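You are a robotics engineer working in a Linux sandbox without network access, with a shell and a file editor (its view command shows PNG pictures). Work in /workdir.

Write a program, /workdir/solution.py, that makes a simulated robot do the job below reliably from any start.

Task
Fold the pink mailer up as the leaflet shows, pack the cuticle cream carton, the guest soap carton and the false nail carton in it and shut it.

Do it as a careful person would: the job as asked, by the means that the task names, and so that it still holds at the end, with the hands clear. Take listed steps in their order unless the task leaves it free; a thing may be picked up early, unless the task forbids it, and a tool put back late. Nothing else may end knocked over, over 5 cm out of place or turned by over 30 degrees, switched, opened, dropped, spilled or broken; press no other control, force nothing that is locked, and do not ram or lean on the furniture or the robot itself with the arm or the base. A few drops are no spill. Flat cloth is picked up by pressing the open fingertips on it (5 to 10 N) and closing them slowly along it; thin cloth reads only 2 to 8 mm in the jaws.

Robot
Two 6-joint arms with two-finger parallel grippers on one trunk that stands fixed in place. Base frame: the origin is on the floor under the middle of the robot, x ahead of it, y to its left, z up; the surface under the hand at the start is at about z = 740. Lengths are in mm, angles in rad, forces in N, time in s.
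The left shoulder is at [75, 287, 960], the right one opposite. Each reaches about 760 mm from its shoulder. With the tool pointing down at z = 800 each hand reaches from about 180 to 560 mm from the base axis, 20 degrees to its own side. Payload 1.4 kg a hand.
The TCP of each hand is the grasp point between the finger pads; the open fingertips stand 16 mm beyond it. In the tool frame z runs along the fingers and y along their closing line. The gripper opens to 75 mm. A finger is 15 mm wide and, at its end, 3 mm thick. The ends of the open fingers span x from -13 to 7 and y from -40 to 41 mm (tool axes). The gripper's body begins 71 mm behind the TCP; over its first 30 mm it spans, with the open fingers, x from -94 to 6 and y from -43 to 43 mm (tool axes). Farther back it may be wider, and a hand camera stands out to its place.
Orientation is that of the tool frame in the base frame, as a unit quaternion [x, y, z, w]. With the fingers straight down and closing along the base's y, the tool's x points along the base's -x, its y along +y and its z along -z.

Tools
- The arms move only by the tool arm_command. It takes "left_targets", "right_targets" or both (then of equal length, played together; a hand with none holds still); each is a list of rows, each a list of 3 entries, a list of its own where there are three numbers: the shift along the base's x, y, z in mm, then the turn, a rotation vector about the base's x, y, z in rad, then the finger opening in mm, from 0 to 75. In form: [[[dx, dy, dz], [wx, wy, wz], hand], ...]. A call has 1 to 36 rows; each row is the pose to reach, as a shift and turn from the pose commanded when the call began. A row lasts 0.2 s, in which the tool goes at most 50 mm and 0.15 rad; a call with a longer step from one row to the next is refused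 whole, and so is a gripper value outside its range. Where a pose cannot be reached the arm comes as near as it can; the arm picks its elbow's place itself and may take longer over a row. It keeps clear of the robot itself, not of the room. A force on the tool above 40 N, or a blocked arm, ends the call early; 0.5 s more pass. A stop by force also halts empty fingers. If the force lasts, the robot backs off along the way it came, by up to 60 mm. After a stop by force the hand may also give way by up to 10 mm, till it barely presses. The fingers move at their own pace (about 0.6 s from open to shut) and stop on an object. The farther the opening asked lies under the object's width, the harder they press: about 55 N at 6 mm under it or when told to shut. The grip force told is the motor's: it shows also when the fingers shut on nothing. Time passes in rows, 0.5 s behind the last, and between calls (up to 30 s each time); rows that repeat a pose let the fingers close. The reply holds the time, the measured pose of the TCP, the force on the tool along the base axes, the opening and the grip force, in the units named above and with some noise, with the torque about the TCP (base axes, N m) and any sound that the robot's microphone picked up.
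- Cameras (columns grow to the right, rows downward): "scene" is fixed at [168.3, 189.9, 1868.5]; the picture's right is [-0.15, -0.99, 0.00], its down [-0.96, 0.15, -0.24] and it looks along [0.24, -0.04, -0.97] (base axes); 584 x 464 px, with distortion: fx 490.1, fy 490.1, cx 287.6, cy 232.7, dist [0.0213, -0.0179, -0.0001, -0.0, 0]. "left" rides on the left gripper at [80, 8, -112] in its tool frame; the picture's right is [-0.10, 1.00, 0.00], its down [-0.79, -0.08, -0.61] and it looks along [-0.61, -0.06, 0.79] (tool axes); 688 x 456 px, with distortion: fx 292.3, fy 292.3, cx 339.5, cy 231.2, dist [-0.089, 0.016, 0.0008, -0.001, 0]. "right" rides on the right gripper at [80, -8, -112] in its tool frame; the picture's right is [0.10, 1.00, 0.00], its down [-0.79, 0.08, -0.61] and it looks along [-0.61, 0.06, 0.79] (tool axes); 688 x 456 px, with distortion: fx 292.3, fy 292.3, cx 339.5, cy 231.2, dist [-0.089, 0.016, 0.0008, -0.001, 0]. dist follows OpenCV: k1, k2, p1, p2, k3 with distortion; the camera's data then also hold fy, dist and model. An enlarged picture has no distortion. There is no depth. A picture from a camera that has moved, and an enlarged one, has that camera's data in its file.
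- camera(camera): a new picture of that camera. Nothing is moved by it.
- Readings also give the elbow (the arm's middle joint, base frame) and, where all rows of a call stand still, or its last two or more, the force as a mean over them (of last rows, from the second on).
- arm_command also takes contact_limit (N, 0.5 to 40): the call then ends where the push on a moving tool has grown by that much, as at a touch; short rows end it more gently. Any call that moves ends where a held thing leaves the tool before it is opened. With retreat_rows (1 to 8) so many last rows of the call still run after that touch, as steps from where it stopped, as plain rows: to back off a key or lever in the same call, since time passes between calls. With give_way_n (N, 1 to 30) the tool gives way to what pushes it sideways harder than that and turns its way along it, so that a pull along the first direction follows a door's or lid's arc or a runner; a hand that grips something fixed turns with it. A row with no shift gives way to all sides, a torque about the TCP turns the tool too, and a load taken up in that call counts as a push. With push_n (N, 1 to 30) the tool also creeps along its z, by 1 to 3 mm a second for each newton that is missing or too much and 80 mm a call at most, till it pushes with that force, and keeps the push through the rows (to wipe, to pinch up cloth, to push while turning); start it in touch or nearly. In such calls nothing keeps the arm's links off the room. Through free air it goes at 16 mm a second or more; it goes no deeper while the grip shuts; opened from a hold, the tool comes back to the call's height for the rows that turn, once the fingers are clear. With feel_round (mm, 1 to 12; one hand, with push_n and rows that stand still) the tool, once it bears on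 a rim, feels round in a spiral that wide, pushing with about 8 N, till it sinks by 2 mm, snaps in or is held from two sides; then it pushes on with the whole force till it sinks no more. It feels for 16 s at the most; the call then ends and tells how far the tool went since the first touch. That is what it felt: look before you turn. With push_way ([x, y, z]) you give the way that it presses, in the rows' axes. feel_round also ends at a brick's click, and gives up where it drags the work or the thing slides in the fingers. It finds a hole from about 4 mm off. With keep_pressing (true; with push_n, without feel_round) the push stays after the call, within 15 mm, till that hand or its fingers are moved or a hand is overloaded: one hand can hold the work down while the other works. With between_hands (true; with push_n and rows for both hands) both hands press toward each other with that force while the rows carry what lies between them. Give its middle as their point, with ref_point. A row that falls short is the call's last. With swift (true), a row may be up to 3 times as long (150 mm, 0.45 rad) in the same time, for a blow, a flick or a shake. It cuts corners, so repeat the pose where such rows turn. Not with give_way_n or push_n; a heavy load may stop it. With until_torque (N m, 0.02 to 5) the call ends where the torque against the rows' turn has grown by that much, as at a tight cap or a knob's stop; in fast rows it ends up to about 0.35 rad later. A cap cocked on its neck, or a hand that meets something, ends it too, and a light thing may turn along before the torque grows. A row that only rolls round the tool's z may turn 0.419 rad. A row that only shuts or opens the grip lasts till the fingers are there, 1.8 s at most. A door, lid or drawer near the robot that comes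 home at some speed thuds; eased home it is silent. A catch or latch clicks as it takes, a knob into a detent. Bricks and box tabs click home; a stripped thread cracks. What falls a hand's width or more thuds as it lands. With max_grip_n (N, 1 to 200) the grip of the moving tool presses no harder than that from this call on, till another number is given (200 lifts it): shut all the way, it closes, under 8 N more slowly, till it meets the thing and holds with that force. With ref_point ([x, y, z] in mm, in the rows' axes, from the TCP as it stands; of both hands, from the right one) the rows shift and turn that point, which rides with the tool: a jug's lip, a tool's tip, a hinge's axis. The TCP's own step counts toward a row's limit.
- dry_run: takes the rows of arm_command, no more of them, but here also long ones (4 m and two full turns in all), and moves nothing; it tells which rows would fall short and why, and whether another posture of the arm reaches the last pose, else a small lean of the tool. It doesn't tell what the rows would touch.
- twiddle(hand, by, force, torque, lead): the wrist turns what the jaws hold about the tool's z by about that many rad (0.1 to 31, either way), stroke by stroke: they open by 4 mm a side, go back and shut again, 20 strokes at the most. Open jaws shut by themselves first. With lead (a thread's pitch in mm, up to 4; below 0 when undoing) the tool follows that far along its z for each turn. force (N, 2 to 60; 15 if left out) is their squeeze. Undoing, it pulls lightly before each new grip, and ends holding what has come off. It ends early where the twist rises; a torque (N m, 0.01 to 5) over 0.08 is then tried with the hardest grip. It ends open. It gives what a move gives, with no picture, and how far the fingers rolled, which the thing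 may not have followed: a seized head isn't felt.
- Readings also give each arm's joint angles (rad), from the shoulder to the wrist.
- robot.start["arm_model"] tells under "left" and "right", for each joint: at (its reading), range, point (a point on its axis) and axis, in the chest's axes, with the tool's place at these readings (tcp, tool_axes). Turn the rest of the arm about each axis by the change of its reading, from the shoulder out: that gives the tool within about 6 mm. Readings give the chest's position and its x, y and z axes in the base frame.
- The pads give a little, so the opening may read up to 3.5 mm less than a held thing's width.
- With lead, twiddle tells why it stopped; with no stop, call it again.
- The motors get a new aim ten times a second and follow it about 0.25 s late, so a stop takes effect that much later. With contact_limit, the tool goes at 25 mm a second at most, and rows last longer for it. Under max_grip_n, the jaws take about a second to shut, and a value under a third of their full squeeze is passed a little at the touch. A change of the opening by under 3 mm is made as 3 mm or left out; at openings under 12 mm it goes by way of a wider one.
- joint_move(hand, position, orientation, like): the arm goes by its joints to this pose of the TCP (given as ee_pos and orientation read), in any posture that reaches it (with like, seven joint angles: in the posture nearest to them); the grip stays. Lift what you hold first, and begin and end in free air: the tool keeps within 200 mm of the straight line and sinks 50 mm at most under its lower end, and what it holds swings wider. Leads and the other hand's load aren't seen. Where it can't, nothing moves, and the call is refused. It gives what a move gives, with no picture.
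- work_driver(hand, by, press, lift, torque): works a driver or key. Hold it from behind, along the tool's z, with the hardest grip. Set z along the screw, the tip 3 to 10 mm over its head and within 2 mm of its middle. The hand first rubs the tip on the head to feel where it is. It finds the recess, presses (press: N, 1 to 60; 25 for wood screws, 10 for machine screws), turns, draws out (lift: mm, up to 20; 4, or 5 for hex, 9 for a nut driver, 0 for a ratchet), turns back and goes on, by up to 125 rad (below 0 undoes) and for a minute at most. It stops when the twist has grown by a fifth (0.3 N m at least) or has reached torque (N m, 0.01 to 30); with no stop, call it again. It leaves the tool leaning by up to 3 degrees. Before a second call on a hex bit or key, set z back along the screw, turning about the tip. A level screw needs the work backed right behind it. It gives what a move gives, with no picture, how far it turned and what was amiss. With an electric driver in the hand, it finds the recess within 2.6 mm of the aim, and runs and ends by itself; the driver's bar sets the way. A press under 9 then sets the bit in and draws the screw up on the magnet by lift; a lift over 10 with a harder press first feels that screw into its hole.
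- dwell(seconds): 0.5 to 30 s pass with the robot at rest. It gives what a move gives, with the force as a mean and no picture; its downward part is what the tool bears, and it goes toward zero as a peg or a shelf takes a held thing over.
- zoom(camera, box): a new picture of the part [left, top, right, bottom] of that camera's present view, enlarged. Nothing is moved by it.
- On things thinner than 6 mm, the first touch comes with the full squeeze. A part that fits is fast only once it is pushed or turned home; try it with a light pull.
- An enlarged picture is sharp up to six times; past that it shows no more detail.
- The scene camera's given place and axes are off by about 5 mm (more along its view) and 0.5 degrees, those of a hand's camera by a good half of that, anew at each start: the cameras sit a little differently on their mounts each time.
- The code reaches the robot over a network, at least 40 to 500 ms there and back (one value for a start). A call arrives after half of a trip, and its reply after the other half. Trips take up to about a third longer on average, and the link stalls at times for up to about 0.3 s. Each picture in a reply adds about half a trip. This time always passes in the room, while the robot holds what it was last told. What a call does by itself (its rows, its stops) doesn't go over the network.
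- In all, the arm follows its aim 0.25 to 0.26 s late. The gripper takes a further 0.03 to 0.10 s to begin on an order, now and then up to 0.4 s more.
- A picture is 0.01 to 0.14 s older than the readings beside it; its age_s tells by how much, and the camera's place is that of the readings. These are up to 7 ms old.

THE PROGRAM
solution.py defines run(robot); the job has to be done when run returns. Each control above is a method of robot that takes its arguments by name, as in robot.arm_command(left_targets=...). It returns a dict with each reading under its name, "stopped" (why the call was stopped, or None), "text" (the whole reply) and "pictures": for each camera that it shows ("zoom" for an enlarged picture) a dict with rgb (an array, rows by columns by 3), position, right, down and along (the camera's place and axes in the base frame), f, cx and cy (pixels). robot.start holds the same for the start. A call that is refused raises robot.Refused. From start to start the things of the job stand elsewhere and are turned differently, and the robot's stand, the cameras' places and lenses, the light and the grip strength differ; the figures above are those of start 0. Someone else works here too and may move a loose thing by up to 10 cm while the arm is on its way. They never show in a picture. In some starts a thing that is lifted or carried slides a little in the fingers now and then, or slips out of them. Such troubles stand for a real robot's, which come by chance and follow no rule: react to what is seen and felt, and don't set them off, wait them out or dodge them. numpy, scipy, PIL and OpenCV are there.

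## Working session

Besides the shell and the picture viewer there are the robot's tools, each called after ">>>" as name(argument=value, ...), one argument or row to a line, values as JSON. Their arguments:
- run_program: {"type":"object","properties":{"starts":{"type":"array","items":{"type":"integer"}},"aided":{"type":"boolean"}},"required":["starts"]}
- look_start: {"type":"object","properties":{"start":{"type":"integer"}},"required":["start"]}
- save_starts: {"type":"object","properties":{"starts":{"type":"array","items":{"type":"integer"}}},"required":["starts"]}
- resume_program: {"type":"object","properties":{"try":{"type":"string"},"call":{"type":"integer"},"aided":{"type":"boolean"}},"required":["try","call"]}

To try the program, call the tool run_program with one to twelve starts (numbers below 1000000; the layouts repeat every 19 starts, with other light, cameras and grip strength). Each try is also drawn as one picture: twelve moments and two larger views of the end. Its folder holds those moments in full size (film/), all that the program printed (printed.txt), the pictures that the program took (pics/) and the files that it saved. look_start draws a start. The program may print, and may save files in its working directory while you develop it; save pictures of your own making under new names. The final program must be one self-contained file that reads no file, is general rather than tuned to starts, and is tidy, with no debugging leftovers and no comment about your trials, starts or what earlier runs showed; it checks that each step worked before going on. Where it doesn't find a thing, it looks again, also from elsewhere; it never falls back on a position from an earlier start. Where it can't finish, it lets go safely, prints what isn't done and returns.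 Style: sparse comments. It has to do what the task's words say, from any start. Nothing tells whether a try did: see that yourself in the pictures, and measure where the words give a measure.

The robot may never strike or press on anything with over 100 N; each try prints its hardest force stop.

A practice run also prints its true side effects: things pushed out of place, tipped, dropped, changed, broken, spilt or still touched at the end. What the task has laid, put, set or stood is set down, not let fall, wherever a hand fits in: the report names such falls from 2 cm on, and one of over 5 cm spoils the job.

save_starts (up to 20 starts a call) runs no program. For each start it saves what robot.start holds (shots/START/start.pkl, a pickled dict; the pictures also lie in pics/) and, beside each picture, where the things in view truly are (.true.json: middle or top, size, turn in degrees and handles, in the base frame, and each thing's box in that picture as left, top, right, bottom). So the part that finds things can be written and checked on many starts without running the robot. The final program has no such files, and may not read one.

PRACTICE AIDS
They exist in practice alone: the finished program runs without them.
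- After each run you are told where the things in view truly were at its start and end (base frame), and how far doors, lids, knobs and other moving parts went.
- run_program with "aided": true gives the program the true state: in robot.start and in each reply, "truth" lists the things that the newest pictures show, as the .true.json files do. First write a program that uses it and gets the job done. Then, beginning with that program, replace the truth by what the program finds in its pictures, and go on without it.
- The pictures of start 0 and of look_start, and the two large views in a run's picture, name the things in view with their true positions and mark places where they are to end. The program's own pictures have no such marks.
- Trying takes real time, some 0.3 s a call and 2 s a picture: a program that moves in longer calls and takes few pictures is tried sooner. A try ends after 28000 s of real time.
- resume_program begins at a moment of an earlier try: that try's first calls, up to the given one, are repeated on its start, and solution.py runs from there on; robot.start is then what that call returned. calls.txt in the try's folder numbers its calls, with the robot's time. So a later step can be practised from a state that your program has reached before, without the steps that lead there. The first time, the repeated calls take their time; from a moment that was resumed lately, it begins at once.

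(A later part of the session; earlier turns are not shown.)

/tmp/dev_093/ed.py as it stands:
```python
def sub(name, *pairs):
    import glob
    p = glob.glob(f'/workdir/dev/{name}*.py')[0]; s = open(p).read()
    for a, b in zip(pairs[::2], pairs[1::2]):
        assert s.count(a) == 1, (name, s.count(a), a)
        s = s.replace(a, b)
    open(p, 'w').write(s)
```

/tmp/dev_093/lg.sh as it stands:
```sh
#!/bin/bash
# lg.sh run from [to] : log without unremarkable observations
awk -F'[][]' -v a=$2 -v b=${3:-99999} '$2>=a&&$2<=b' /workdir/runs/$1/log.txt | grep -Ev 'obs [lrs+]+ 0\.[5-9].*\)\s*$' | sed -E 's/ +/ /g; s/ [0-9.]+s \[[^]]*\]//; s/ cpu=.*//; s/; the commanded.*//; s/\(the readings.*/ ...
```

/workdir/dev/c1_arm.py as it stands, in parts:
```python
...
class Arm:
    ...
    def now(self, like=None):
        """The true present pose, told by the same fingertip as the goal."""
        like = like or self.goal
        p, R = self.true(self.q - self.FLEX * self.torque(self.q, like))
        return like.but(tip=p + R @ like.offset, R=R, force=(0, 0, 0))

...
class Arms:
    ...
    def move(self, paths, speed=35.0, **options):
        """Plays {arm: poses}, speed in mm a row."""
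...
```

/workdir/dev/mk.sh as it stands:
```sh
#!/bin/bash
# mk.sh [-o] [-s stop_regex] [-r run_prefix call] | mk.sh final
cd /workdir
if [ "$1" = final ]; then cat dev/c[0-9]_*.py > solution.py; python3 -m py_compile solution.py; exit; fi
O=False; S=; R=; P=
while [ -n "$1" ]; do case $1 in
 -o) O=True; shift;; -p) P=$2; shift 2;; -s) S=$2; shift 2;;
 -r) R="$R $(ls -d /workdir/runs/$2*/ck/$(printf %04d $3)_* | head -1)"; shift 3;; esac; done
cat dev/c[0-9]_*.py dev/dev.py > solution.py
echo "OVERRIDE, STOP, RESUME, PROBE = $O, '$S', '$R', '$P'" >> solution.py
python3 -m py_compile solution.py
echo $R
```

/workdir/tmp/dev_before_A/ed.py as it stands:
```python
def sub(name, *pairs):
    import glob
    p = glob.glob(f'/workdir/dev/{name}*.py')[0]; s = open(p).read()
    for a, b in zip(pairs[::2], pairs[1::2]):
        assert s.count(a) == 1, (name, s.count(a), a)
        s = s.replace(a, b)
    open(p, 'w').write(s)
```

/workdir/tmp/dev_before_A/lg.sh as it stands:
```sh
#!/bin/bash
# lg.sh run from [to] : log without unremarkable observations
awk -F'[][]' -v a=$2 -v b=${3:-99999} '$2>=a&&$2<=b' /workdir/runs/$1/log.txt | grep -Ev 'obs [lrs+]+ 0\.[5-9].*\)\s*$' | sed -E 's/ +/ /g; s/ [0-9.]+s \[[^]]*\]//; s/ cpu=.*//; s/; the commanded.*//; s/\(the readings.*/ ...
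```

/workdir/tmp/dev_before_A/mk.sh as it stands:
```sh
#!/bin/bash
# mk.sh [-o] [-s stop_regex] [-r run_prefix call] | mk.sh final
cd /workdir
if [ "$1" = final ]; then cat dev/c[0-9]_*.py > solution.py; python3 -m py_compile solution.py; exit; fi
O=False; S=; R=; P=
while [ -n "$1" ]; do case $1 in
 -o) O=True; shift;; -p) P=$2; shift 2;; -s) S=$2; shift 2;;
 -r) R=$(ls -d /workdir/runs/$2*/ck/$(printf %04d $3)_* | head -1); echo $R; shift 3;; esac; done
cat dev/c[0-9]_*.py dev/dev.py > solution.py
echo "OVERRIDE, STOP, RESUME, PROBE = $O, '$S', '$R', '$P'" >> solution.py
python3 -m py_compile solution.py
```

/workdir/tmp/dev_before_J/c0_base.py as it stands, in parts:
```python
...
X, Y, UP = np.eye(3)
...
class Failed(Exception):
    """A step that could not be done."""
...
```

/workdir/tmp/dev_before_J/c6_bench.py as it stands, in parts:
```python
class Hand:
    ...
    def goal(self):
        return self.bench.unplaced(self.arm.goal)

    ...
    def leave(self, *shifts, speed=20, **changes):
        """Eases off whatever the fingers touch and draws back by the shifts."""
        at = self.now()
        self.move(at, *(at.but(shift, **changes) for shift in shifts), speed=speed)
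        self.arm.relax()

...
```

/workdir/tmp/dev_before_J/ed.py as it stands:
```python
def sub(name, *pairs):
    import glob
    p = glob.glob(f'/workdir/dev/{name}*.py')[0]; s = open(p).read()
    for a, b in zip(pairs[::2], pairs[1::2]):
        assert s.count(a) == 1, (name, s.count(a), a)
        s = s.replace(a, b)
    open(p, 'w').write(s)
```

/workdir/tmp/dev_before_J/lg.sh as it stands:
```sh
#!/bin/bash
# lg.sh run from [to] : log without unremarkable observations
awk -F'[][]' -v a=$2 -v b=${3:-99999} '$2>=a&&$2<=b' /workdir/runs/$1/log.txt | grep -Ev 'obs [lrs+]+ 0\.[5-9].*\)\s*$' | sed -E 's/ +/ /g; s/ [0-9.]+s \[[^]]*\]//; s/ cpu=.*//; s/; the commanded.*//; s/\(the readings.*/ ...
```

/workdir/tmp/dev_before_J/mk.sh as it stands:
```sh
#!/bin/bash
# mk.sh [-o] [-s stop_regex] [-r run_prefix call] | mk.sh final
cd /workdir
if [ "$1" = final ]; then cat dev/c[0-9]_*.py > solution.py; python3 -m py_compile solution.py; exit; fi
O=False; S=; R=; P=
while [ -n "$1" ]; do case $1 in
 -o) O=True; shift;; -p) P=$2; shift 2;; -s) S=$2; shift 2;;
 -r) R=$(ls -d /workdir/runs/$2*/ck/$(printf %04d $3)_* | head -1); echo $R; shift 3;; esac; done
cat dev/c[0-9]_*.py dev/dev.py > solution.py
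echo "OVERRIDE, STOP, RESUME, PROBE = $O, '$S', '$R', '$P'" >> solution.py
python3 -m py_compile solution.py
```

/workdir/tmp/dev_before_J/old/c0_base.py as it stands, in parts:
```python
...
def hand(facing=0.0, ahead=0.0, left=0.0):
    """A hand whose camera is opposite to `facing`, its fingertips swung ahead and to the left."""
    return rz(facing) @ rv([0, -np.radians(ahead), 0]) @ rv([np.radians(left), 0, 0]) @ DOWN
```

```bash
cd /workdir/dev; cat > /tmp/e5.py <<'EOF'
from ed import sub
sub('c7', """        hand.move(*part, speed=6, max_grip_n=30)
""", """        hand.move(*part, speed=6, max_grip_n=30)
        if hand.now().tip[2] > hand.goal.tip[2] + 17:
            hand.leave(UP * 45, UP * 45 + s * Y * 110)
            hand.arm.trail = []
            raise Failed('the inner wall has caught on something')
""")
sub('c8', """3.5 + self.attempt / 2, 12)""", """4 + self.attempt / 2, 12)""",
"""        return (self.peel_side if inner + top < 5 else self.raise_side), s
""", """        peeled = self.tries.get((self.peel_side, s), -1) > self.tries.get((self.raise_side, s), -1)
        return (self.raise_side if peeled and inner + top > 5 else self.peel_side), s
""", """        if (self.arms.clicks > clicks or self.attempt > 1) and self[names[0]] > 84:
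""", """        if self[names[0]] > (78 if self.arms.clicks > clicks else 84 if self.attempt > 1 else 180):
""")
EOF
PYTHONPATH=. python3 /tmp/e5.py; cd ..; bash dev/mk.sh; python3 tmp/dry.py 0 2>&1 | tail -3
```

```text
   swivel -16.0 [399. 247.] -> [361. 220. -15.]
   drag [-11.  39.] -> [350. 260. -15.]
calls 539 rows 3830 20s {('tuck_ear', 'left'): array([-8.24, 99.  ]), ('peel_side', 'left'): array([-6.94, 66.19]), ('raise_side', 'left'): array([-6.94, 66.99]), ('lock_side', 'left'): array([-6.94, 67.9 ]), ('pack', 'left'): array([-6.98, 99.  ])}
```

>>> run_program(
  starts=[8,29,37,18,21,22,23,25],
  aided=true,
)

```text
start 8: the program ran to its end; ended at 1303 s after 879 calls; force stops 0; side effects: none; picture: runs/103_start8/film.png
truly, at the start (base frame, mm): pink mailer middle [336.0, 212.0, 741.0], turned -100.0 degrees; cuticle cream carton middle [249.0, -123.0, 753.0], turned -97.0 degrees; pink mailer top [340.0, 211.0, 743.0], turned -100.0 degrees; guest soap carton middle [309.0, -131.0, 752.0], turned -97.0 degrees; false nail carton middle [370.0, -139.0, 752.0], turned -97.0 degrees; gift tray middle [309.0, -131.0, 746.0], turned -97.0 degrees; pink mailer right inner wall middle [304.0, 26.0, 741.0], turned to -0.0 degrees (shut 90.0, open 0.0); pink mailer front wall middle [254.0, 226.0, 741.0], turned to 0.0 degrees (shut 90.0, open 0.0); pink mailer right wall top middle [309.0, 59.0, 741.0], turned to -0.0 degrees (shut 90.0, open 0.0); pink mailer right front ear middle [237.0, 120.0, 741.0], turned to -0.0 degrees (shut 90.0, open 0.0); pink mailer right outer wall middle [315.0, 94.0, 741.0], turned to -0.0 degrees (shut 90.0, open 0.0); pink mailer left front ear middle [274.0, 332.0, 741.0], turned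 to -0.0 degrees (shut 90.0, open 0.0); pink mailer back wall middle [418.0, 198.0, 741.0], turned to -0.0 degrees (shut 90.0, open 0.0); pink mailer right back ear middle [398.0, 92.0, 741.0], turned to 0.0 degrees (shut 90.0, open 0.0); pink mailer left outer wall middle [356.0, 330.0, 741.0], turned to -0.0 degrees (shut 90.0, open 0.0); pink mailer left wall top middle [362.0, 365.0, 741.0], turned to -0.0 degrees (shut 90.0, open 0.0)
truly, at the end (base frame, mm): pink mailer middle [336.0, 154.0, 741.0], turned -100.0 degrees; cuticle cream carton middle [372.0, 153.0, 752.0], turned -99.0 degrees; pink mailer top [340.0, 153.0, 743.0], turned -100.0 degrees; guest soap carton middle [333.0, 158.0, 751.0], turned -100.0 degrees; false nail carton middle [329.0, 150.0, 768.0], turned -100.0 degrees; folded purple t-shirt middle [356.0, -462.0, 769.0], turned -89.0 degrees; folded purple t-shirt middle [362.0, -458.0, 749.0], turned -91.0 degrees; gift tray middle [309.0, -131.0, 746.0], turned -97.0 degrees; pink mailer left wall top middle [351.0, 238.0, 804.0], turned to 92.9 degrees (shut 90.0, open 0.0); pink mailer left outer wall middle [352.0, 241.0, 773.0], turned to 89.6 degrees (shut 90.0, open 0.0); pink mailer left inner wall middle [351.0, 234.0, 774.0], turned to 86.4 degrees (shut 90.0, open 0.0); pink mailer left lid wing middle [351.0, 228.0, 779.0], turned to 93.4 degrees (shut 90.0, open 0.0)
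truly, parts that move: pink mailer right inner wall turns from 90 (shut) to 0 (open) degrees: -0 at the start, -0 to 110.2 on the way, 84.7 at the end; pink mailer front wall turns from 90 (shut) to 0 (open) degrees: 0 at the start, 0 to 160.1 on the way, 89.3 at the end; pink mailer right wall top turns from 90 (shut) to 0 (open) degrees: -0 at the start, -3.7 to 99.7 on the way, 94.6 at the end; pink mailer right front ear turns from 90 (shut) to 0 (open) degrees: -0 at the start, -61.4 to 163.8 on the way, 89.4 at the end; pink mailer right outer wall turns from 90 (shut) to 0 (open) degrees: -0 at the start, -1.3 to 90.4 on the way, 89.6 at the end; pink mailer left front ear turns from 90 (shut) to 0 (open) degrees: -0 at the start, -61.4 to 166.8 on the way, 89.4 at the end; pink mailer back wall turns from 90 (shut) to 0 (open) degrees: -0 at the start, -0 to 157.1 on the way, 91.1 at the end; pink mailer right back ear turns from 90 (shut) to 0 (open) degrees: 0 at the start, -53.1 to 166.5 on the way, 89.5 at the end

start 29: the program ran to its end; ended at 1547 s after 982 calls; force stops 0; side effects: none; picture: runs/103_start29/film.png
truly, at the start (base frame, mm): pink mailer middle [415.0, 318.0, 741.0], turned -101.0 degrees; cuticle cream carton middle [513.0, -167.0, 753.0], turned 19.0 degrees; pink mailer top [419.0, 317.0, 743.0], turned -101.0 degrees; guest soap carton middle [493.0, -111.0, 752.0], turned 19.0 degrees; false nail carton middle [473.0, -52.0, 752.0], turned 19.0 degrees; pink mailer right front ear middle [314.0, 228.0, 741.0], turned to -0.0 degrees (shut 90.0, open 0.0); folded purple t-shirt middle [456.0, -462.0, 769.0], turned -89.0 degrees; pink mailer front wall middle [334.0, 334.0, 741.0], turned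 to 0.0 degrees (shut 90.0, open 0.0); folded purple t-shirt middle [462.0, -458.0, 749.0], turned -91.0 degrees; pink mailer right outer wall middle [392.0, 200.0, 741.0], turned to -0.0 degrees (shut 90.0, open 0.0); pink mailer right wall top middle [385.0, 166.0, 741.0], turned to -0.0 degrees (shut 90.0, open 0.0); pink mailer right inner wall middle [379.0, 132.0, 741.0], turned to -0.0 degrees (shut 90.0, open 0.0); pink mailer left front ear middle [356.0, 439.0, 741.0], turned to -0.0 degrees (shut 90.0, open 0.0); pink mailer right back ear middle [475.0, 196.0, 741.0], turned to 0.0 degrees (shut 90.0, open 0.0); pink mailer back wall middle [497.0, 302.0, 741.0], turned to -0.0 degrees (shut 90.0, open 0.0); pink mailer left outer wall middle [438.0, 435.0, 741.0], turned to -0.0 degrees (shut 90.0, open 0.0)
truly, at the end (base frame, mm): pink mailer middle [348.0, 150.0, 741.0], turned -98.0 degrees; cuticle cream carton middle [382.0, 148.0, 752.0], turned 84.0 degrees; pink mailer top [352.0, 150.0, 743.0], turned -98.0 degrees; guest soap carton middle [341.0, 147.0, 751.0], turned 82.0 degrees; false nail carton middle [341.0, 149.0, 768.0], turned 82.0 degrees; folded purple t-shirt middle [456.0, -462.0, 769.0], turned -89.0 degrees; folded purple t-shirt middle [462.0, -458.0, 749.0], turned -91.0 degrees; pink mailer left wall top middle [360.0, 234.0, 804.0], turned to 93.7 degrees (shut 90.0, open 0.0); gift tray middle [494.0, -111.0, 746.0], turned 19.0 degrees; pink mailer left outer wall middle [360.0, 238.0, 773.0], turned to 89.6 degrees (shut 90.0, open 0.0); pink mailer left inner wall middle [359.0, 231.0, 773.0], turned to 85.7 degrees (shut 90.0, open 0.0); pink mailer left lid wing middle [360.0, 226.0, 779.0], turned to 89.1 degrees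 (shut 90.0, open 0.0)
truly, parts that move: pink mailer right front ear turns from 90 (shut) to 0 (open) degrees: -0 at the start, -76.1 to 164.1 on the way, 89.4 at the end; pink mailer front wall turns from 90 (shut) to 0 (open) degrees: 0 at the start, 0 to 163.3 on the way, 89.3 at the end; pink mailer right outer wall turns from 90 (shut) to 0 (open) degrees: -0 at the start, -2.6 to 90.4 on the way, 89.6 at the end; pink mailer right wall top turns from 90 (shut) to 0 (open) degrees: -0 at the start, -2.5 to 98.9 on the way, 94.7 at the end; pink mailer right inner wall turns from 90 (shut) to 0 (open) degrees: -0 at the start, -0 to 109.3 on the way, 84.6 at the end; pink mailer left front ear turns from 90 (shut) to 0 (open) degrees: -0 at the start, -76.1 to 171.8 on the way, 89.4 at the end; pink mailer right back ear turns from 90 (shut) to 0 (open) degrees: 0 at the start, -65.5 to 168.5 on the way, 89.5 at the end; pink mailer back wall turns from 90 (shut) to 0 (open) degrees: -0 at the start, -0.2 to 160.7 on the way, 91.1 at the end

start 37: the program ran to its end; ended at 1442 s after 955 calls; force stops 0; side effects: none; picture: runs/103_start37/film.png
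truly, at the start (base frame, mm): pink mailer middle [365.0, 193.0, 741.0], turned -61.0 degrees; cuticle cream carton middle [364.0, -79.0, 753.0], turned 92.0 degrees; pink mailer top [368.0, 195.0, 743.0], turned -61.0 degrees; guest soap carton middle [304.0, -81.0, 752.0], turned 92.0 degrees; false nail carton middle [242.0, -83.0, 752.0], turned 92.0 degrees; gift tray middle [304.0, -81.0, 746.0], turned 92.0 degrees; pink mailer front wall middle [292.0, 154.0, 741.0], turned to 0.0 degrees (shut 90.0, open 0.0); pink mailer right front ear middle [344.0, 60.0, 741.0], turned to -0.0 degrees (shut 90.0, open 0.0); pink mailer left front ear middle [241.0, 249.0, 741.0], turned to -0.0 degrees (shut 90.0, open 0.0); pink mailer left outer wall middle [307.0, 299.0, 741.0], turned to -0.0 degrees (shut 90.0, open 0.0); pink mailer right outer wall middle [422.0, 88.0, 741.0], turned to -0.0 degrees (shut 90.0, open 0.0); pink mailer back wall middle [438.0, 233.0, 741.0], turned to -0.0 degrees (shut 90.0, open 0.0); pink mailer left wall top middle [291.0, 329.0, 741.0], turned to -0.0 degrees (shut 90.0, open 0.0); pink mailer right wall top middle [438.0, 57.0, 741.0], turned to -0.0 degrees (shut 90.0, open 0.0); pink mailer right inner wall middle [455.0, 27.0, 741.0], turned to -0.0 degrees (shut 90.0, open 0.0); pink mailer left back ear middle [385.0, 327.0, 741.0], turned to 0.0 degrees (shut 90.0, open 0.0)
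truly, at the end (base frame, mm): pink mailer middle [345.0, 151.0, 741.0], turned -98.0 degrees; cuticle cream carton middle [379.0, 154.0, 752.0], turned 86.0 degrees; pink mailer top [349.0, 151.0, 743.0], turned -98.0 degrees; guest soap carton middle [338.0, 148.0, 751.0], turned 82.0 degrees; false nail carton middle [337.0, 149.0, 768.0], turned 82.0 degrees; folded purple t-shirt middle [406.0, -412.0, 769.0], turned -89.0 degrees; folded purple t-shirt middle [412.0, -408.0, 749.0], turned -91.0 degrees; gift tray middle [304.0, -82.0, 746.0], turned 92.0 degrees; pink mailer left wall top middle [357.0, 236.0, 804.0], turned to 93.6 degrees (shut 90.0, open 0.0); pink mailer left outer wall middle [357.0, 239.0, 773.0], turned to 89.6 degrees (shut 90.0, open 0.0); pink mailer left inner wall middle [356.0, 232.0, 773.0], turned to 85.7 degrees (shut 90.0, open 0.0); pink mailer left lid wing middle [357.0, 226.0, 779.0], turned to 93.1 degrees (shut 90.0, open 0.0)
truly, parts that move: pink mailer front wall turns from 90 (shut) to 0 (open) degrees: 0 at the start, 0 to 162.9 on the way, 89.2 at the end; pink mailer right front ear turns from 90 (shut) to 0 (open) degrees: -0 at the start, -73.9 to 164.3 on the way, 89.4 at the end; pink mailer left front ear turns from 90 (shut) to 0 (open) degrees: -0 at the start, -73.9 to 158.4 on the way, 89.4 at the end; pink mailer left outer wall turns from 90 (shut) to 0 (open) degrees: -0 at the start, -0 to 90.4 on the way, 89.6 at the end; pink mailer right outer wall turns from 90 (shut) to 0 (open) degrees: -0 at the start, -2.8 to 90.4 on the way, 89.6 at the end; pink mailer back wall turns from 90 (shut) to 0 (open) degrees: -0 at the start, -0.1 to 157.9 on the way, 91.2 at the end; pink mailer left wall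 top turns from 90 (shut) to 0 (open) degrees: -0 at the start, -3.2 to 99.1 on the way, 93.6 at the end; pink mailer right wall top turns from 90 (shut) to 0 (open) degrees: -0 at the start, -1.2 to 99.7 on the way, 94.7 at the end

start 18: the program ran to its end; ended at 1370 s after 904 calls; force stops 3, the hardest at 44 N; side effects: none; picture: runs/103_start18/film.png
truly, at the start (base frame, mm): pink mailer middle [365.0, 193.0, 741.0], turned -61.0 degrees; cuticle cream carton middle [364.0, -79.0, 753.0], turned 92.0 degrees; pink mailer top [368.0, 195.0, 743.0], turned -61.0 degrees; guest soap carton middle [304.0, -81.0, 752.0], turned 92.0 degrees; false nail carton middle [242.0, -83.0, 752.0], turned 92.0 degrees; gift tray middle [304.0, -81.0, 746.0], turned 92.0 degrees; pink mailer front wall middle [292.0, 154.0, 741.0], turned to 0.0 degrees (shut 90.0, open 0.0); pink mailer back wall middle [438.0, 233.0, 741.0], turned to -0.0 degrees (shut 90.0, open 0.0); pink mailer left outer wall middle [307.0, 299.0, 741.0], turned to -0.0 degrees (shut 90.0, open 0.0); pink mailer left front ear middle [241.0, 249.0, 741.0], turned to -0.0 degrees (shut 90.0, open 0.0); pink mailer left back ear middle [385.0, 327.0, 741.0], turned to 0.0 degrees (shut 90.0, open 0.0); pink mailer right outer wall middle [422.0, 88.0, 741.0], turned to -0.0 degrees (shut 90.0, open 0.0); pink mailer left wall top middle [291.0, 329.0, 741.0], turned to -0.0 degrees (shut 90.0, open 0.0); pink mailer right front ear middle [344.0, 60.0, 741.0], turned to -0.0 degrees (shut 90.0, open 0.0); pink mailer right back ear middle [488.0, 138.0, 741.0], turned to 0.0 degrees (shut 90.0, open 0.0); pink mailer right wall top middle [438.0, 57.0, 741.0],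 turned to -0.0 degrees (shut 90.0, open 0.0)
truly, at the end (base frame, mm): pink mailer middle [344.0, 150.0, 741.0], turned -99.0 degrees; cuticle cream carton middle [378.0, 144.0, 752.0], turned 81.0 degrees; pink mailer top [348.0, 149.0, 743.0], turned -99.0 degrees; guest soap carton middle [340.0, 152.0, 751.0], turned 83.0 degrees; false nail carton middle [339.0, 148.0, 768.0], turned 80.0 degrees; folded purple t-shirt middle [406.0, -412.0, 769.0], turned -89.0 degrees; folded purple t-shirt middle [412.0, -408.0, 749.0], turned -91.0 degrees; gift tray middle [304.0, -81.0, 746.0], turned 92.0 degrees; pink mailer left wall top middle [357.0, 234.0, 804.0], turned to 93.0 degrees (shut 90.0, open 0.0); pink mailer left outer wall middle [358.0, 237.0, 773.0], turned to 89.6 degrees (shut 90.0, open 0.0); pink mailer left inner wall middle [356.0, 230.0, 773.0], turned to 86.3 degrees (shut 90.0, open 0.0); pink mailer left lid wing middle [357.0, 224.0, 779.0], turned to 94.0 degrees (shut 90.0, open 0.0)
truly, parts that move: pink mailer front wall turns from 90 (shut) to 0 (open) degrees: 0 at the start, 0 to 164.5 on the way, 89.2 at the end; pink mailer back wall turns from 90 (shut) to 0 (open) degrees: -0 at the start, -0 to 156.8 on the way, 91.2 at the end; pink mailer left outer wall turns from 90 (shut) to 0 (open) degrees: -0 at the start, -0.1 to 90.4 on the way, 89.6 at the end; pink mailer left front ear turns from 90 (shut) to 0 (open) degrees: -0 at the start, -78.8 to 158.8 on the way, 89.4 at the end; pink mailer left back ear turns from 90 (shut) to 0 (open) degrees: 0 at the start, -52.4 to 158.7 on the way, 89.5 at the end; pink mailer right outer wall turns from 90 (shut) to 0 (open) degrees: -0 at the start, -1.4 to 90.4 on the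 way, 89.6 at the end; pink mailer left wall top turns from 90 (shut) to 0 (open) degrees: -0 at the start, -0.7 to 99.1 on the way, 93 at the end; pink mailer right front ear turns from 90 (shut) to 0 (open) degrees: -0 at the start, -78.8 to 164.8 on the way, 89.4 at the end

start 21: the program ran to its end; ended at 1689 s after 992 calls; force stops 0; side effects: none; picture: runs/103_start21/film.png
truly, at the start (base frame, mm): pink mailer middle [436.0, 195.0, 741.0], turned -128.0 degrees; cuticle cream carton middle [444.0, -216.0, 753.0], turned -91.0 degrees; pink mailer top [439.0, 192.0, 743.0], turned -128.0 degrees; guest soap carton middle [504.0, -217.0, 752.0], turned -91.0 degrees; false nail carton middle [566.0, -218.0, 752.0], turned -91.0 degrees; pink mailer right front ear middle [305.0, 161.0, 741.0], turned to -0.0 degrees (shut 90.0, open 0.0); pink mailer right outer wall middle [361.0, 101.0, 741.0], turned to -0.0 degrees (shut 90.0, open 0.0); pink mailer right wall top middle [339.0, 74.0, 741.0], turned to -0.0 degrees (shut 90.0, open 0.0); pink mailer right inner wall middle [318.0, 47.0, 741.0], turned to -0.0 degrees (shut 90.0, open 0.0); folded purple t-shirt middle [506.0, -563.0, 769.0], turned -89.0 degrees; folded purple t-shirt middle [512.0, -558.0, 749.0], turned -91.0 degrees; pink mailer right back ear middle [433.0, 60.0, 741.0], turned to 0.0 degrees (shut 90.0, open 0.0); pink mailer front wall middle [371.0, 246.0, 741.0], turned to 0.0 degrees (shut 90.0, open 0.0); pink mailer back wall middle [501.0, 143.0, 741.0], turned to -0.0 degrees (shut 90.0, open 0.0); pink mailer right lid wing middle [502.0, 14.0, 741.0], turned to 0.0 degrees (shut 90.0, open 0.0); pink mailer left front ear middle [439.0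, 330.0, 741.0], turned to -0.0 degrees (shut 90.0, open 0.0)
truly, at the end (base frame, mm): pink mailer middle [348.0, 156.0, 741.0], turned -97.0 degrees; cuticle cream carton middle [383.0, 152.0, 752.0], turned -95.0 degrees; pink mailer top [352.0, 156.0, 743.0], turned -97.0 degrees; guest soap carton middle [343.0, 154.0, 751.0], turned -97.0 degrees; false nail carton middle [344.0, 157.0, 768.0], turned -97.0 degrees; folded purple t-shirt middle [506.0, -563.0, 769.0], turned -89.0 degrees; folded purple t-shirt middle [512.0, -558.0, 749.0], turned -91.0 degrees; gift tray middle [504.0, -217.0, 746.0], turned -91.0 degrees; pink mailer left wall top middle [358.0, 241.0, 804.0], turned to 93.7 degrees (shut 90.0, open 0.0); pink mailer left outer wall middle [359.0, 244.0, 773.0], turned to 89.6 degrees (shut 90.0, open 0.0); pink mailer left inner wall middle [358.0, 237.0, 773.0], turned to 85.7 degrees (shut 90.0, open 0.0); pink mailer left lid wing middle [359.0, 232.0, 779.0], turned to 91.2 degrees (shut 90.0, open 0.0)
truly, parts that move: pink mailer right front ear turns from 90 (shut) to 0 (open) degrees: -0 at the start, -78.6 to 164.4 on the way, 89.5 at the end; pink mailer right outer wall turns from 90 (shut) to 0 (open) degrees: -0 at the start, -1.8 to 90.4 on the way, 89.6 at the end; pink mailer right wall top turns from 90 (shut) to 0 (open) degrees: -0 at the start, -1.8 to 99.6 on the way, 94.6 at the end; pink mailer right inner wall turns from 90 (shut) to 0 (open) degrees: -0 at the start, -0 to 109.3 on the way, 84.7 at the end; pink mailer right back ear turns from 90 (shut) to 0 (open) degrees: 0 at the start, -63.5 to 166.2 on the way, 89.5 at the end; pink mailer front wall turns from 90 (shut) to 0 (open) degrees: 0 at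 the start, 0 to 163.3 on the way, 89.2 at the end; pink mailer back wall turns from 90 (shut) to 0 (open) degrees: -0 at the start, -0.4 to 160.1 on the way, 91.2 at the end; pink mailer right lid wing turns from 90 (shut) to 0 (open) degrees: 0 at the start, 0 to 172 on the way, 89 at the end

start 22: the program ran to its end; ended at 1675 s after 949 calls; force stops 0; side effects: none; picture: runs/103_start22/film.png
truly, at the start (base frame, mm): pink mailer middle [420.0, 248.0, 741.0], turned -68.0 degrees; cuticle cream carton middle [464.0, -187.0, 753.0], turned -30.0 degrees; pink mailer top [424.0, 249.0, 743.0], turned -68.0 degrees; guest soap carton middle [494.0, -135.0, 752.0], turned -30.0 degrees; false nail carton middle [524.0, -81.0, 752.0], turned -30.0 degrees; pink mailer front wall middle [344.0, 216.0, 741.0], turned to 0.0 degrees (shut 90.0, open 0.0); pink mailer right front ear middle [386.0, 117.0, 741.0], turned to -0.0 degrees (shut 90.0, open 0.0); pink mailer right outer wall middle [466.0, 137.0, 741.0], turned to -0.0 degrees (shut 90.0, open 0.0); pink mailer left front ear middle [304.0, 316.0, 741.0], turned to -0.0 degrees (shut 90.0, open 0.0); folded purple t-shirt middle [506.0, -462.0, 769.0], turned -89.0 degrees; pink mailer right wall top middle [479.0, 104.0, 741.0], turned to -0.0 degrees (shut 90.0, open 0.0); folded purple t-shirt middle [512.0, -458.0, 749.0], turned -91.0 degrees; pink mailer right inner wall middle [492.0, 73.0, 741.0], turned to -0.0 degrees (shut 90.0, open 0.0); pink mailer left outer wall middle [374.0, 359.0, 741.0], turned to -0.0 degrees (shut 90.0, open 0.0); pink mailer back wall middle [497.0, 279.0, 741.0], turned to -0.0 degrees (shut 90.0, open 0.0); pink mailer right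 back ear middle [536.0, 179.0, 741.0], turned to 0.0 degrees (shut 90.0, open 0.0)
truly, at the end (base frame, mm): pink mailer middle [350.0, 146.0, 741.0], turned -99.0 degrees; cuticle cream carton middle [383.0, 145.0, 752.0], turned 86.0 degrees; pink mailer top [354.0, 146.0, 743.0], turned -99.0 degrees; guest soap carton middle [342.0, 144.0, 751.0], turned 81.0 degrees; false nail carton middle [342.0, 142.0, 768.0], turned 81.0 degrees; folded purple t-shirt middle [506.0, -462.0, 769.0], turned -89.0 degrees; folded purple t-shirt middle [512.0, -458.0, 749.0], turned -91.0 degrees; gift tray middle [494.0, -135.0, 746.0], turned -30.0 degrees; pink mailer left wall top middle [363.0, 231.0, 804.0], turned to 93.2 degrees (shut 90.0, open 0.0); pink mailer left outer wall middle [363.0, 234.0, 773.0], turned to 89.6 degrees (shut 90.0, open 0.0); pink mailer left inner wall middle [362.0, 227.0, 773.0], turned to 86.1 degrees (shut 90.0, open 0.0); pink mailer left lid wing middle [363.0, 220.0, 779.0], turned to 94.4 degrees (shut 90.0, open 0.0)
truly, parts that move: pink mailer front wall turns from 90 (shut) to 0 (open) degrees: 0 at the start, 0 to 164.2 on the way, 89.3 at the end; pink mailer right front ear turns from 90 (shut) to 0 (open) degrees: -0 at the start, -78.8 to 163.5 on the way, 89.4 at the end; pink mailer right outer wall turns from 90 (shut) to 0 (open) degrees: -0 at the start, -0.2 to 90.4 on the way, 89.6 at the end; pink mailer left front ear turns from 90 (shut) to 0 (open) degrees: -0 at the start, -78.8 to 166.9 on the way, 89.5 at the end; pink mailer right wall top turns from 90 (shut) to 0 (open) degrees: -0 at the start, -0.4 to 99.6 on the way, 94.7 at the end; pink mailer right inner wall turns from 90 (shut) to 0 (open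) degrees: -0 at the start, -0.2 to 109.8 on the way, 84.7 at the end; pink mailer left outer wall turns from 90 (shut) to 0 (open) degrees: -0 at the start, -0.1 to 90.5 on the way, 89.6 at the end; pink mailer back wall turns from 90 (shut) to 0 (open) degrees: -0 at the start, -0.1 to 161.8 on the way, 91.1 at the end

start 23: the program ran to its end; ended at 708 s after 460 calls; force stops 0; side effects: none; picture: runs/103_start23/film.png
truly, at the start (base frame, mm): pink mailer middle [378.0, 148.0, 741.0], turned -47.0 degrees; cuticle cream carton middle [421.0, -310.0, 753.0], turned -9.0 degrees; pink mailer top [381.0, 151.0, 743.0], turned -47.0 degrees; guest soap carton middle [430.0, -250.0, 752.0], turned -9.0 degrees; false nail carton middle [440.0, -189.0, 752.0], turned -9.0 degrees; pink mailer front wall middle [317.0, 92.0, 741.0], turned to 0.0 degrees (shut 90.0, open 0.0); gift tray middle [430.0, -250.0, 746.0], turned -9.0 degrees; pink mailer right front ear middle [390.0, 14.0, 741.0], turned to -0.0 degrees (shut 90.0, open 0.0); pink mailer left front ear middle [245.0, 172.0, 741.0], turned to -0.0 degrees (shut 90.0, open 0.0); pink mailer right outer wall middle [459.0, 60.0, 741.0], turned to -0.0 degrees (shut 90.0, open 0.0); pink mailer left outer wall middle [296.0, 236.0, 741.0], turned to -0.0 degrees (shut 90.0, open 0.0); pink mailer back wall middle [439.0, 204.0, 741.0], turned to -0.0 degrees (shut 90.0, open 0.0); pink mailer right wall top middle [482.0, 34.0, 741.0], turned to -0.0 degrees (shut 90.0, open 0.0); pink mailer left wall top middle [273.0, 262.0, 741.0], turned to -0.0 degrees (shut 90.0, open 0.0); pink mailer right back ear middle [510.0, 124.0, 741.0], turned to 0.0 degrees (shut 90.0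, open 0.0); pink mailer left back ear middle [365.0, 282.0, 741.0], turned to 0.0 degrees (shut 90.0, open 0.0)
truly, at the end (base frame, mm): pink mailer middle [356.0, 263.0, 742.0], turned -109.0 degrees; cuticle cream carton middle [421.0, -310.0, 753.0], turned -9.0 degrees; pink mailer top [360.0, 262.0, 743.0], turned -109.0 degrees; guest soap carton middle [430.0, -250.0, 752.0], turned -9.0 degrees; false nail carton middle [440.0, -189.0, 752.0], turned -9.0 degrees; folded purple t-shirt middle [406.0, -562.0, 769.0], turned -89.0 degrees; folded purple t-shirt middle [412.0, -558.0, 749.0], turned -91.0 degrees; gift tray middle [430.0, -250.0, 746.0], turned -9.0 degrees; pink mailer left front ear middle [323.0, 383.0, 769.0], turned to -37.1 degrees (shut 90.0, open 0.0); pink mailer left inner wall middle [418.0, 441.0, 742.0], turned to -0.0 degrees (shut 90.0, open 0.0); pink mailer left wall top middle [407.0, 409.0, 742.0], turned to -0.0 degrees (shut 90.0, open 0.0); pink mailer left lid wing middle [435.0, 342.0, 854.0], turned to 1.4 degrees (shut 90.0, open 0.0); pink mailer left outer wall middle [395.0, 376.0, 742.0], turned to 0.2 degrees (shut 90.0, open 0.0); pink mailer front wall middle [302.0, 282.0, 772.0], turned to 79.0 degrees (shut 90.0, open 0.0); pink mailer left back ear middle [451.0, 340.0, 772.0], turned to -35.4 degrees (shut 90.0, open 0.0); pink mailer tuck flap middle [400.0, 248.0, 932.0], turned to -0.0 degrees (shut 90.0, open 0.0)
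truly, parts that move: pink mailer front wall turns from 90 (shut) to 0 (open) degrees: 0 at the start, 0 to 163.2 on the way, 79 at the end; pink mailer right front ear turns from 90 (shut) to 0 (open) degrees: -0 at the start, -75 to -0 on the way, -38.4 at the end; pink mailer left front ear turns from 90 (shut) to 0 (open) degrees: -0 at the start, -75 to -0 on the way, -37.1 at the end; pink mailer right outer wall turns from 90 (shut) to 0 (open) degrees: -0 at the start, -1.6 to 1.2 on the way, -0.1 at the end; pink mailer left outer wall turns from 90 (shut) to 0 (open) degrees: -0 at the start, -0 to 0.6 on the way, 0.2 at the end; pink mailer back wall turns from 90 (shut) to 0 (open) degrees: -0 at the start, -0.1 to 156.6 on the way, 90.7 at the end; pink mailer right wall top turns from 90 (shut) to 0 (open) degrees: -0 at the start, -0.2 to 0.7 on the way, 0 at the end; pink mailer left wall top turns from 90 (shut) to 0 (open) degrees: -0 at the start, -0 to -0 on the way, -0 at the end
Stopped: force front has failed six times. Not done: standing up the front wall; folding the left side; folding the right side; packing the cuticle cream carton; packing the guest soap carton; packing the false nail carton; folding the wings and shutting the lid.

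start 25: the program ran to its end; ended at 1412 s after 925 calls; force stops 3, the hardest at 49 N; side effects: none; picture: runs/103_start25/film.png
truly, at the start (base frame, mm): pink mailer middle [378.0, 259.0, 741.0], turned -62.0 degrees; cuticle cream carton middle [352.0, -106.0, 753.0], turned -114.0 degrees; pink mailer top [382.0, 261.0, 743.0], turned -62.0 degrees; guest soap carton middle [407.0, -130.0, 752.0], turned -114.0 degrees; false nail carton middle [463.0, -155.0, 752.0], turned -114.0 degrees; pink mailer front wall middle [306.0, 219.0, 741.0], turned to 0.0 degrees (shut 90.0, open 0.0); gift tray middle [407.0, -130.0, 746.0], turned -114.0 degrees; pink mailer back wall middle [452.0, 298.0, 741.0], turned to -0.0 degrees (shut 90.0, open 0.0); pink mailer right outer wall middle [435.0, 153.0, 741.0], turned to -0.0 degrees (shut 90.0, open 0.0); pink mailer left outer wall middle [321.0, 364.0, 741.0], turned to -0.0 degrees (shut 90.0, open 0.0); pink mailer right front ear middle [358.0, 125.0, 741.0], turned to -0.0 degrees (shut 90.0, open 0.0); pink mailer left front ear middle [256.0, 315.0, 741.0], turned to -0.0 degrees (shut 90.0, open 0.0); pink mailer right back ear middle [501.0, 203.0, 741.0], turned to 0.0 degrees (shut 90.0, open 0.0); pink mailer left back ear middle [399.0, 392.0, 741.0], turned to 0.0 degrees (shut 90.0, open 0.0); pink mailer right wall top middle [452.0, 123.0, 741.0], turned to -0.0 degrees (shut 90.0, open 0.0); pink mailer left wall top middle [305.0, 395.0, 741.0], turned to -0.0 degrees (shut 90.0, open 0.0)
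truly, at the end (base frame, mm): pink mailer middle [355.0, 139.0, 741.0], turned -98.0 degrees; cuticle cream carton middle [388.0, 136.0, 752.0], turned -96.0 degrees; pink mailer top [359.0, 138.0, 743.0], turned -98.0 degrees; guest soap carton middle [351.0, 139.0, 751.0], turned -99.0 degrees; false nail carton middle [351.0, 138.0, 768.0], turned -98.0 degrees; folded purple t-shirt middle [406.0, -462.0, 769.0], turned -89.0 degrees; folded purple t-shirt middle [412.0, -458.0, 749.0], turned -91.0 degrees; gift tray middle [407.0, -130.0, 746.0], turned -114.0 degrees; pink mailer left wall top middle [366.0, 223.0, 804.0], turned to 93.3 degrees (shut 90.0, open 0.0); pink mailer left outer wall middle [367.0, 226.0, 773.0], turned to 89.6 degrees (shut 90.0, open 0.0)
truly, parts that move: pink mailer front wall turns from 90 (shut) to 0 (open) degrees: 0 at the start, 0 to 163.2 on the way, 89.3 at the end; pink mailer back wall turns from 90 (shut) to 0 (open) degrees: -0 at the start, -0.1 to 160.9 on the way, 91.1 at the end; pink mailer right outer wall turns from 90 (shut) to 0 (open) degrees: -0 at the start, -2.6 to 90.4 on the way, 89.6 at the end; pink mailer left outer wall turns from 90 (shut) to 0 (open) degrees: -0 at the start, -0.1 to 90.4 on the way, 89.6 at the end; pink mailer right front ear turns from 90 (shut) to 0 (open) degrees: -0 at the start, -78.8 to 163.6 on the way, 89.4 at the end; pink mailer left front ear turns from 90 (shut) to 0 (open) degrees: -0 at the start, -78.8 to 169.1 on the way, 89.4 at the end; pink mailer right back ear turns from 90 (shut) to 0 (open) degrees: 0 at the start, -65.7 to 167.1 on the way, 89.5 at the end; pink mailer left back ear turns from 90 (shut) to 0 (open) degrees: 0 at the start, -65.7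 to 155.3 on the way, 89.5 at the end
```

```bash
cd /workdir; W=130 python3 dev/sum.py 103 | grep -v 'held thing left' | cut -c1-260; bash dev/lg.sh 103_start23 230 470 | cut -c1-190 | head -60
```

```text
103_start8 t=1303 shut lid=91 flap=88 wingL=93 wingR=89 innerL=86 innerR=85 g(36,5,12) o(-4,3,11) p(-6,-5,28) right_backx1 REJ 0 clicks 2
     [821] go<survey left hand out of reach: row 27 (row 27: the arm would meet the other arm; short by 5.0 mm and 0.087 rad)
103_start18 t=1370 shut lid=91 flap=88 wingL=94 wingR=89 innerL=86 innerR=85 g(35,-1,12) o(-4,1,11) p(-5,-3,28) right_frontx1 right_backx1 REJ 0 clicks 2
     [272] overbend<force_front stopped in row 2 (left hand): the force on the tool passed its limit a
     [280] overbend<force_front stopped in row 2 (left hand): the force on the tool passed its limit a
     [290] overbend<force_front stopped in row 1 (left hand): the force on the tool passed its limit a
103_start21 t=1689 shut lid=91 flap=88 wingL=91 wingR=89 innerL=86 innerR=85 g(35,0,12) o(-5,-3,11) p(-4,1,28) tip_floorx2 force_frontx2 right_frontx1 right_backx1 peel_side_-1x2 raise_side_-1x2 REJ 4 clicks 2
103_start22 t=1675 shut lid=91 flap=88 wingL=94 wingR=89 innerL=86 innerR=85 g(33,4,12) o(-8,-3,11) p(-7,-5,28) right_backx1 REJ 0 clicks 2
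103_start23 t=708 force_front lid=1 flap=-0 wingL=1 wingR=0 innerL=-0 innerR=0 force_frontx7 REJ 0 clicks 0
     [456] PRINT Stopped: force front has failed six times. Not done: standing up the front wall; folding the left side; folding the ri
103_start25 t=1412 shut lid=91 flap=88 wingL=90 wingR=89 innerL=86 innerR=85 g(33,2,12) o(-4,-1,11) p(-4,-2,28) right_frontx1 right_backx1 REJ 0 clicks 2
     [276] overbend<force_front stopped in row 2 (left hand): the force on the tool passed its limit a
     [284] overbend<force_front stopped in row 2 (left hand): the force on the tool passed its limit a
     [294] overbend<force_front stopped in row 1 (left hand): the force on the tool passed its limit a
103_start29 t=1547 shut lid=91 flap=88 wingL=89 wingR=89 innerL=86 innerR=85 g(34,3,12) o(-7,-4,11) p(-7,-2,28) peel_frontx2 right_backx1 peel_side_-1x2 raise_side_-1x2 REJ 0 clicks 2
103_start37 t=1442 shut lid=91 flap=88 wingL=93 wingR=89 innerL=86 innerR=85 g(33,8,12) o(-7,-4,11) p(-8,-3,28) right_frontx1 right_backx1 REJ 0 clicks 2
[257] obs l+s 0.72 d(-7,-5,0.1) front=17~0/17 back=32~1/32
[257] == swing_back t=375
[286] obs l+s 0.72 d(-7,-4,0.1) back=65~0
[286] == force_back t=420
[306] obs l+s 0.78 d(-7,-5,0.1) back=92~0 bearL=-37~0 bearR=-37~6/-35
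[306] == force_front t=457
[315] obs s 0.92 d(-7,-7,-0.0) front=94~0/95
[329] obs l+s 0.87 d(-7,-5,-0.2) front=79~0/79 fearL=-38~0/-38 fearR=-39~0/-38
[329] == force_front t=494
[339] obs s 0.84 d(-7,-6,-0.1) front=93~0/93
[353] obs l+s 0.87 d(-7,-5,-0.1) front=78~0/78
[353] == force_front t=533
[364] obs s 0.84 d(-7,-6,0.0) front=91~0/92
[378] obs l+s 0.86 d(-7,-4,-0.1) front=79~0/79
[378] == force_front t=573
[390] obs s 0.82 d(-7,-6,0.1) front=114~0/114
[404] obs l+s 0.87 d(-7,-4,-0.1) front=78~0/78
[404] == force_front t=613
[416] obs s 0.84 d(-7,-6,0.1) front=92~0/92
[430] obs l+s 0.87 d(-6,-4,-0.0) front=78~0/78
[430] == force_front t=653
[442] obs s 0.84 d(-6,-6,0.1) front=92~0/92
[456] obs l+s 0.87 d(-6,-4,0.0) front=79~0/79
[456] == force_front t=694
[456] PRINT Stopped: force front has failed six times. Not done: standing up the front wall; folding the left side; folding the right side; packing the cuticle 
[460] END t=708
```

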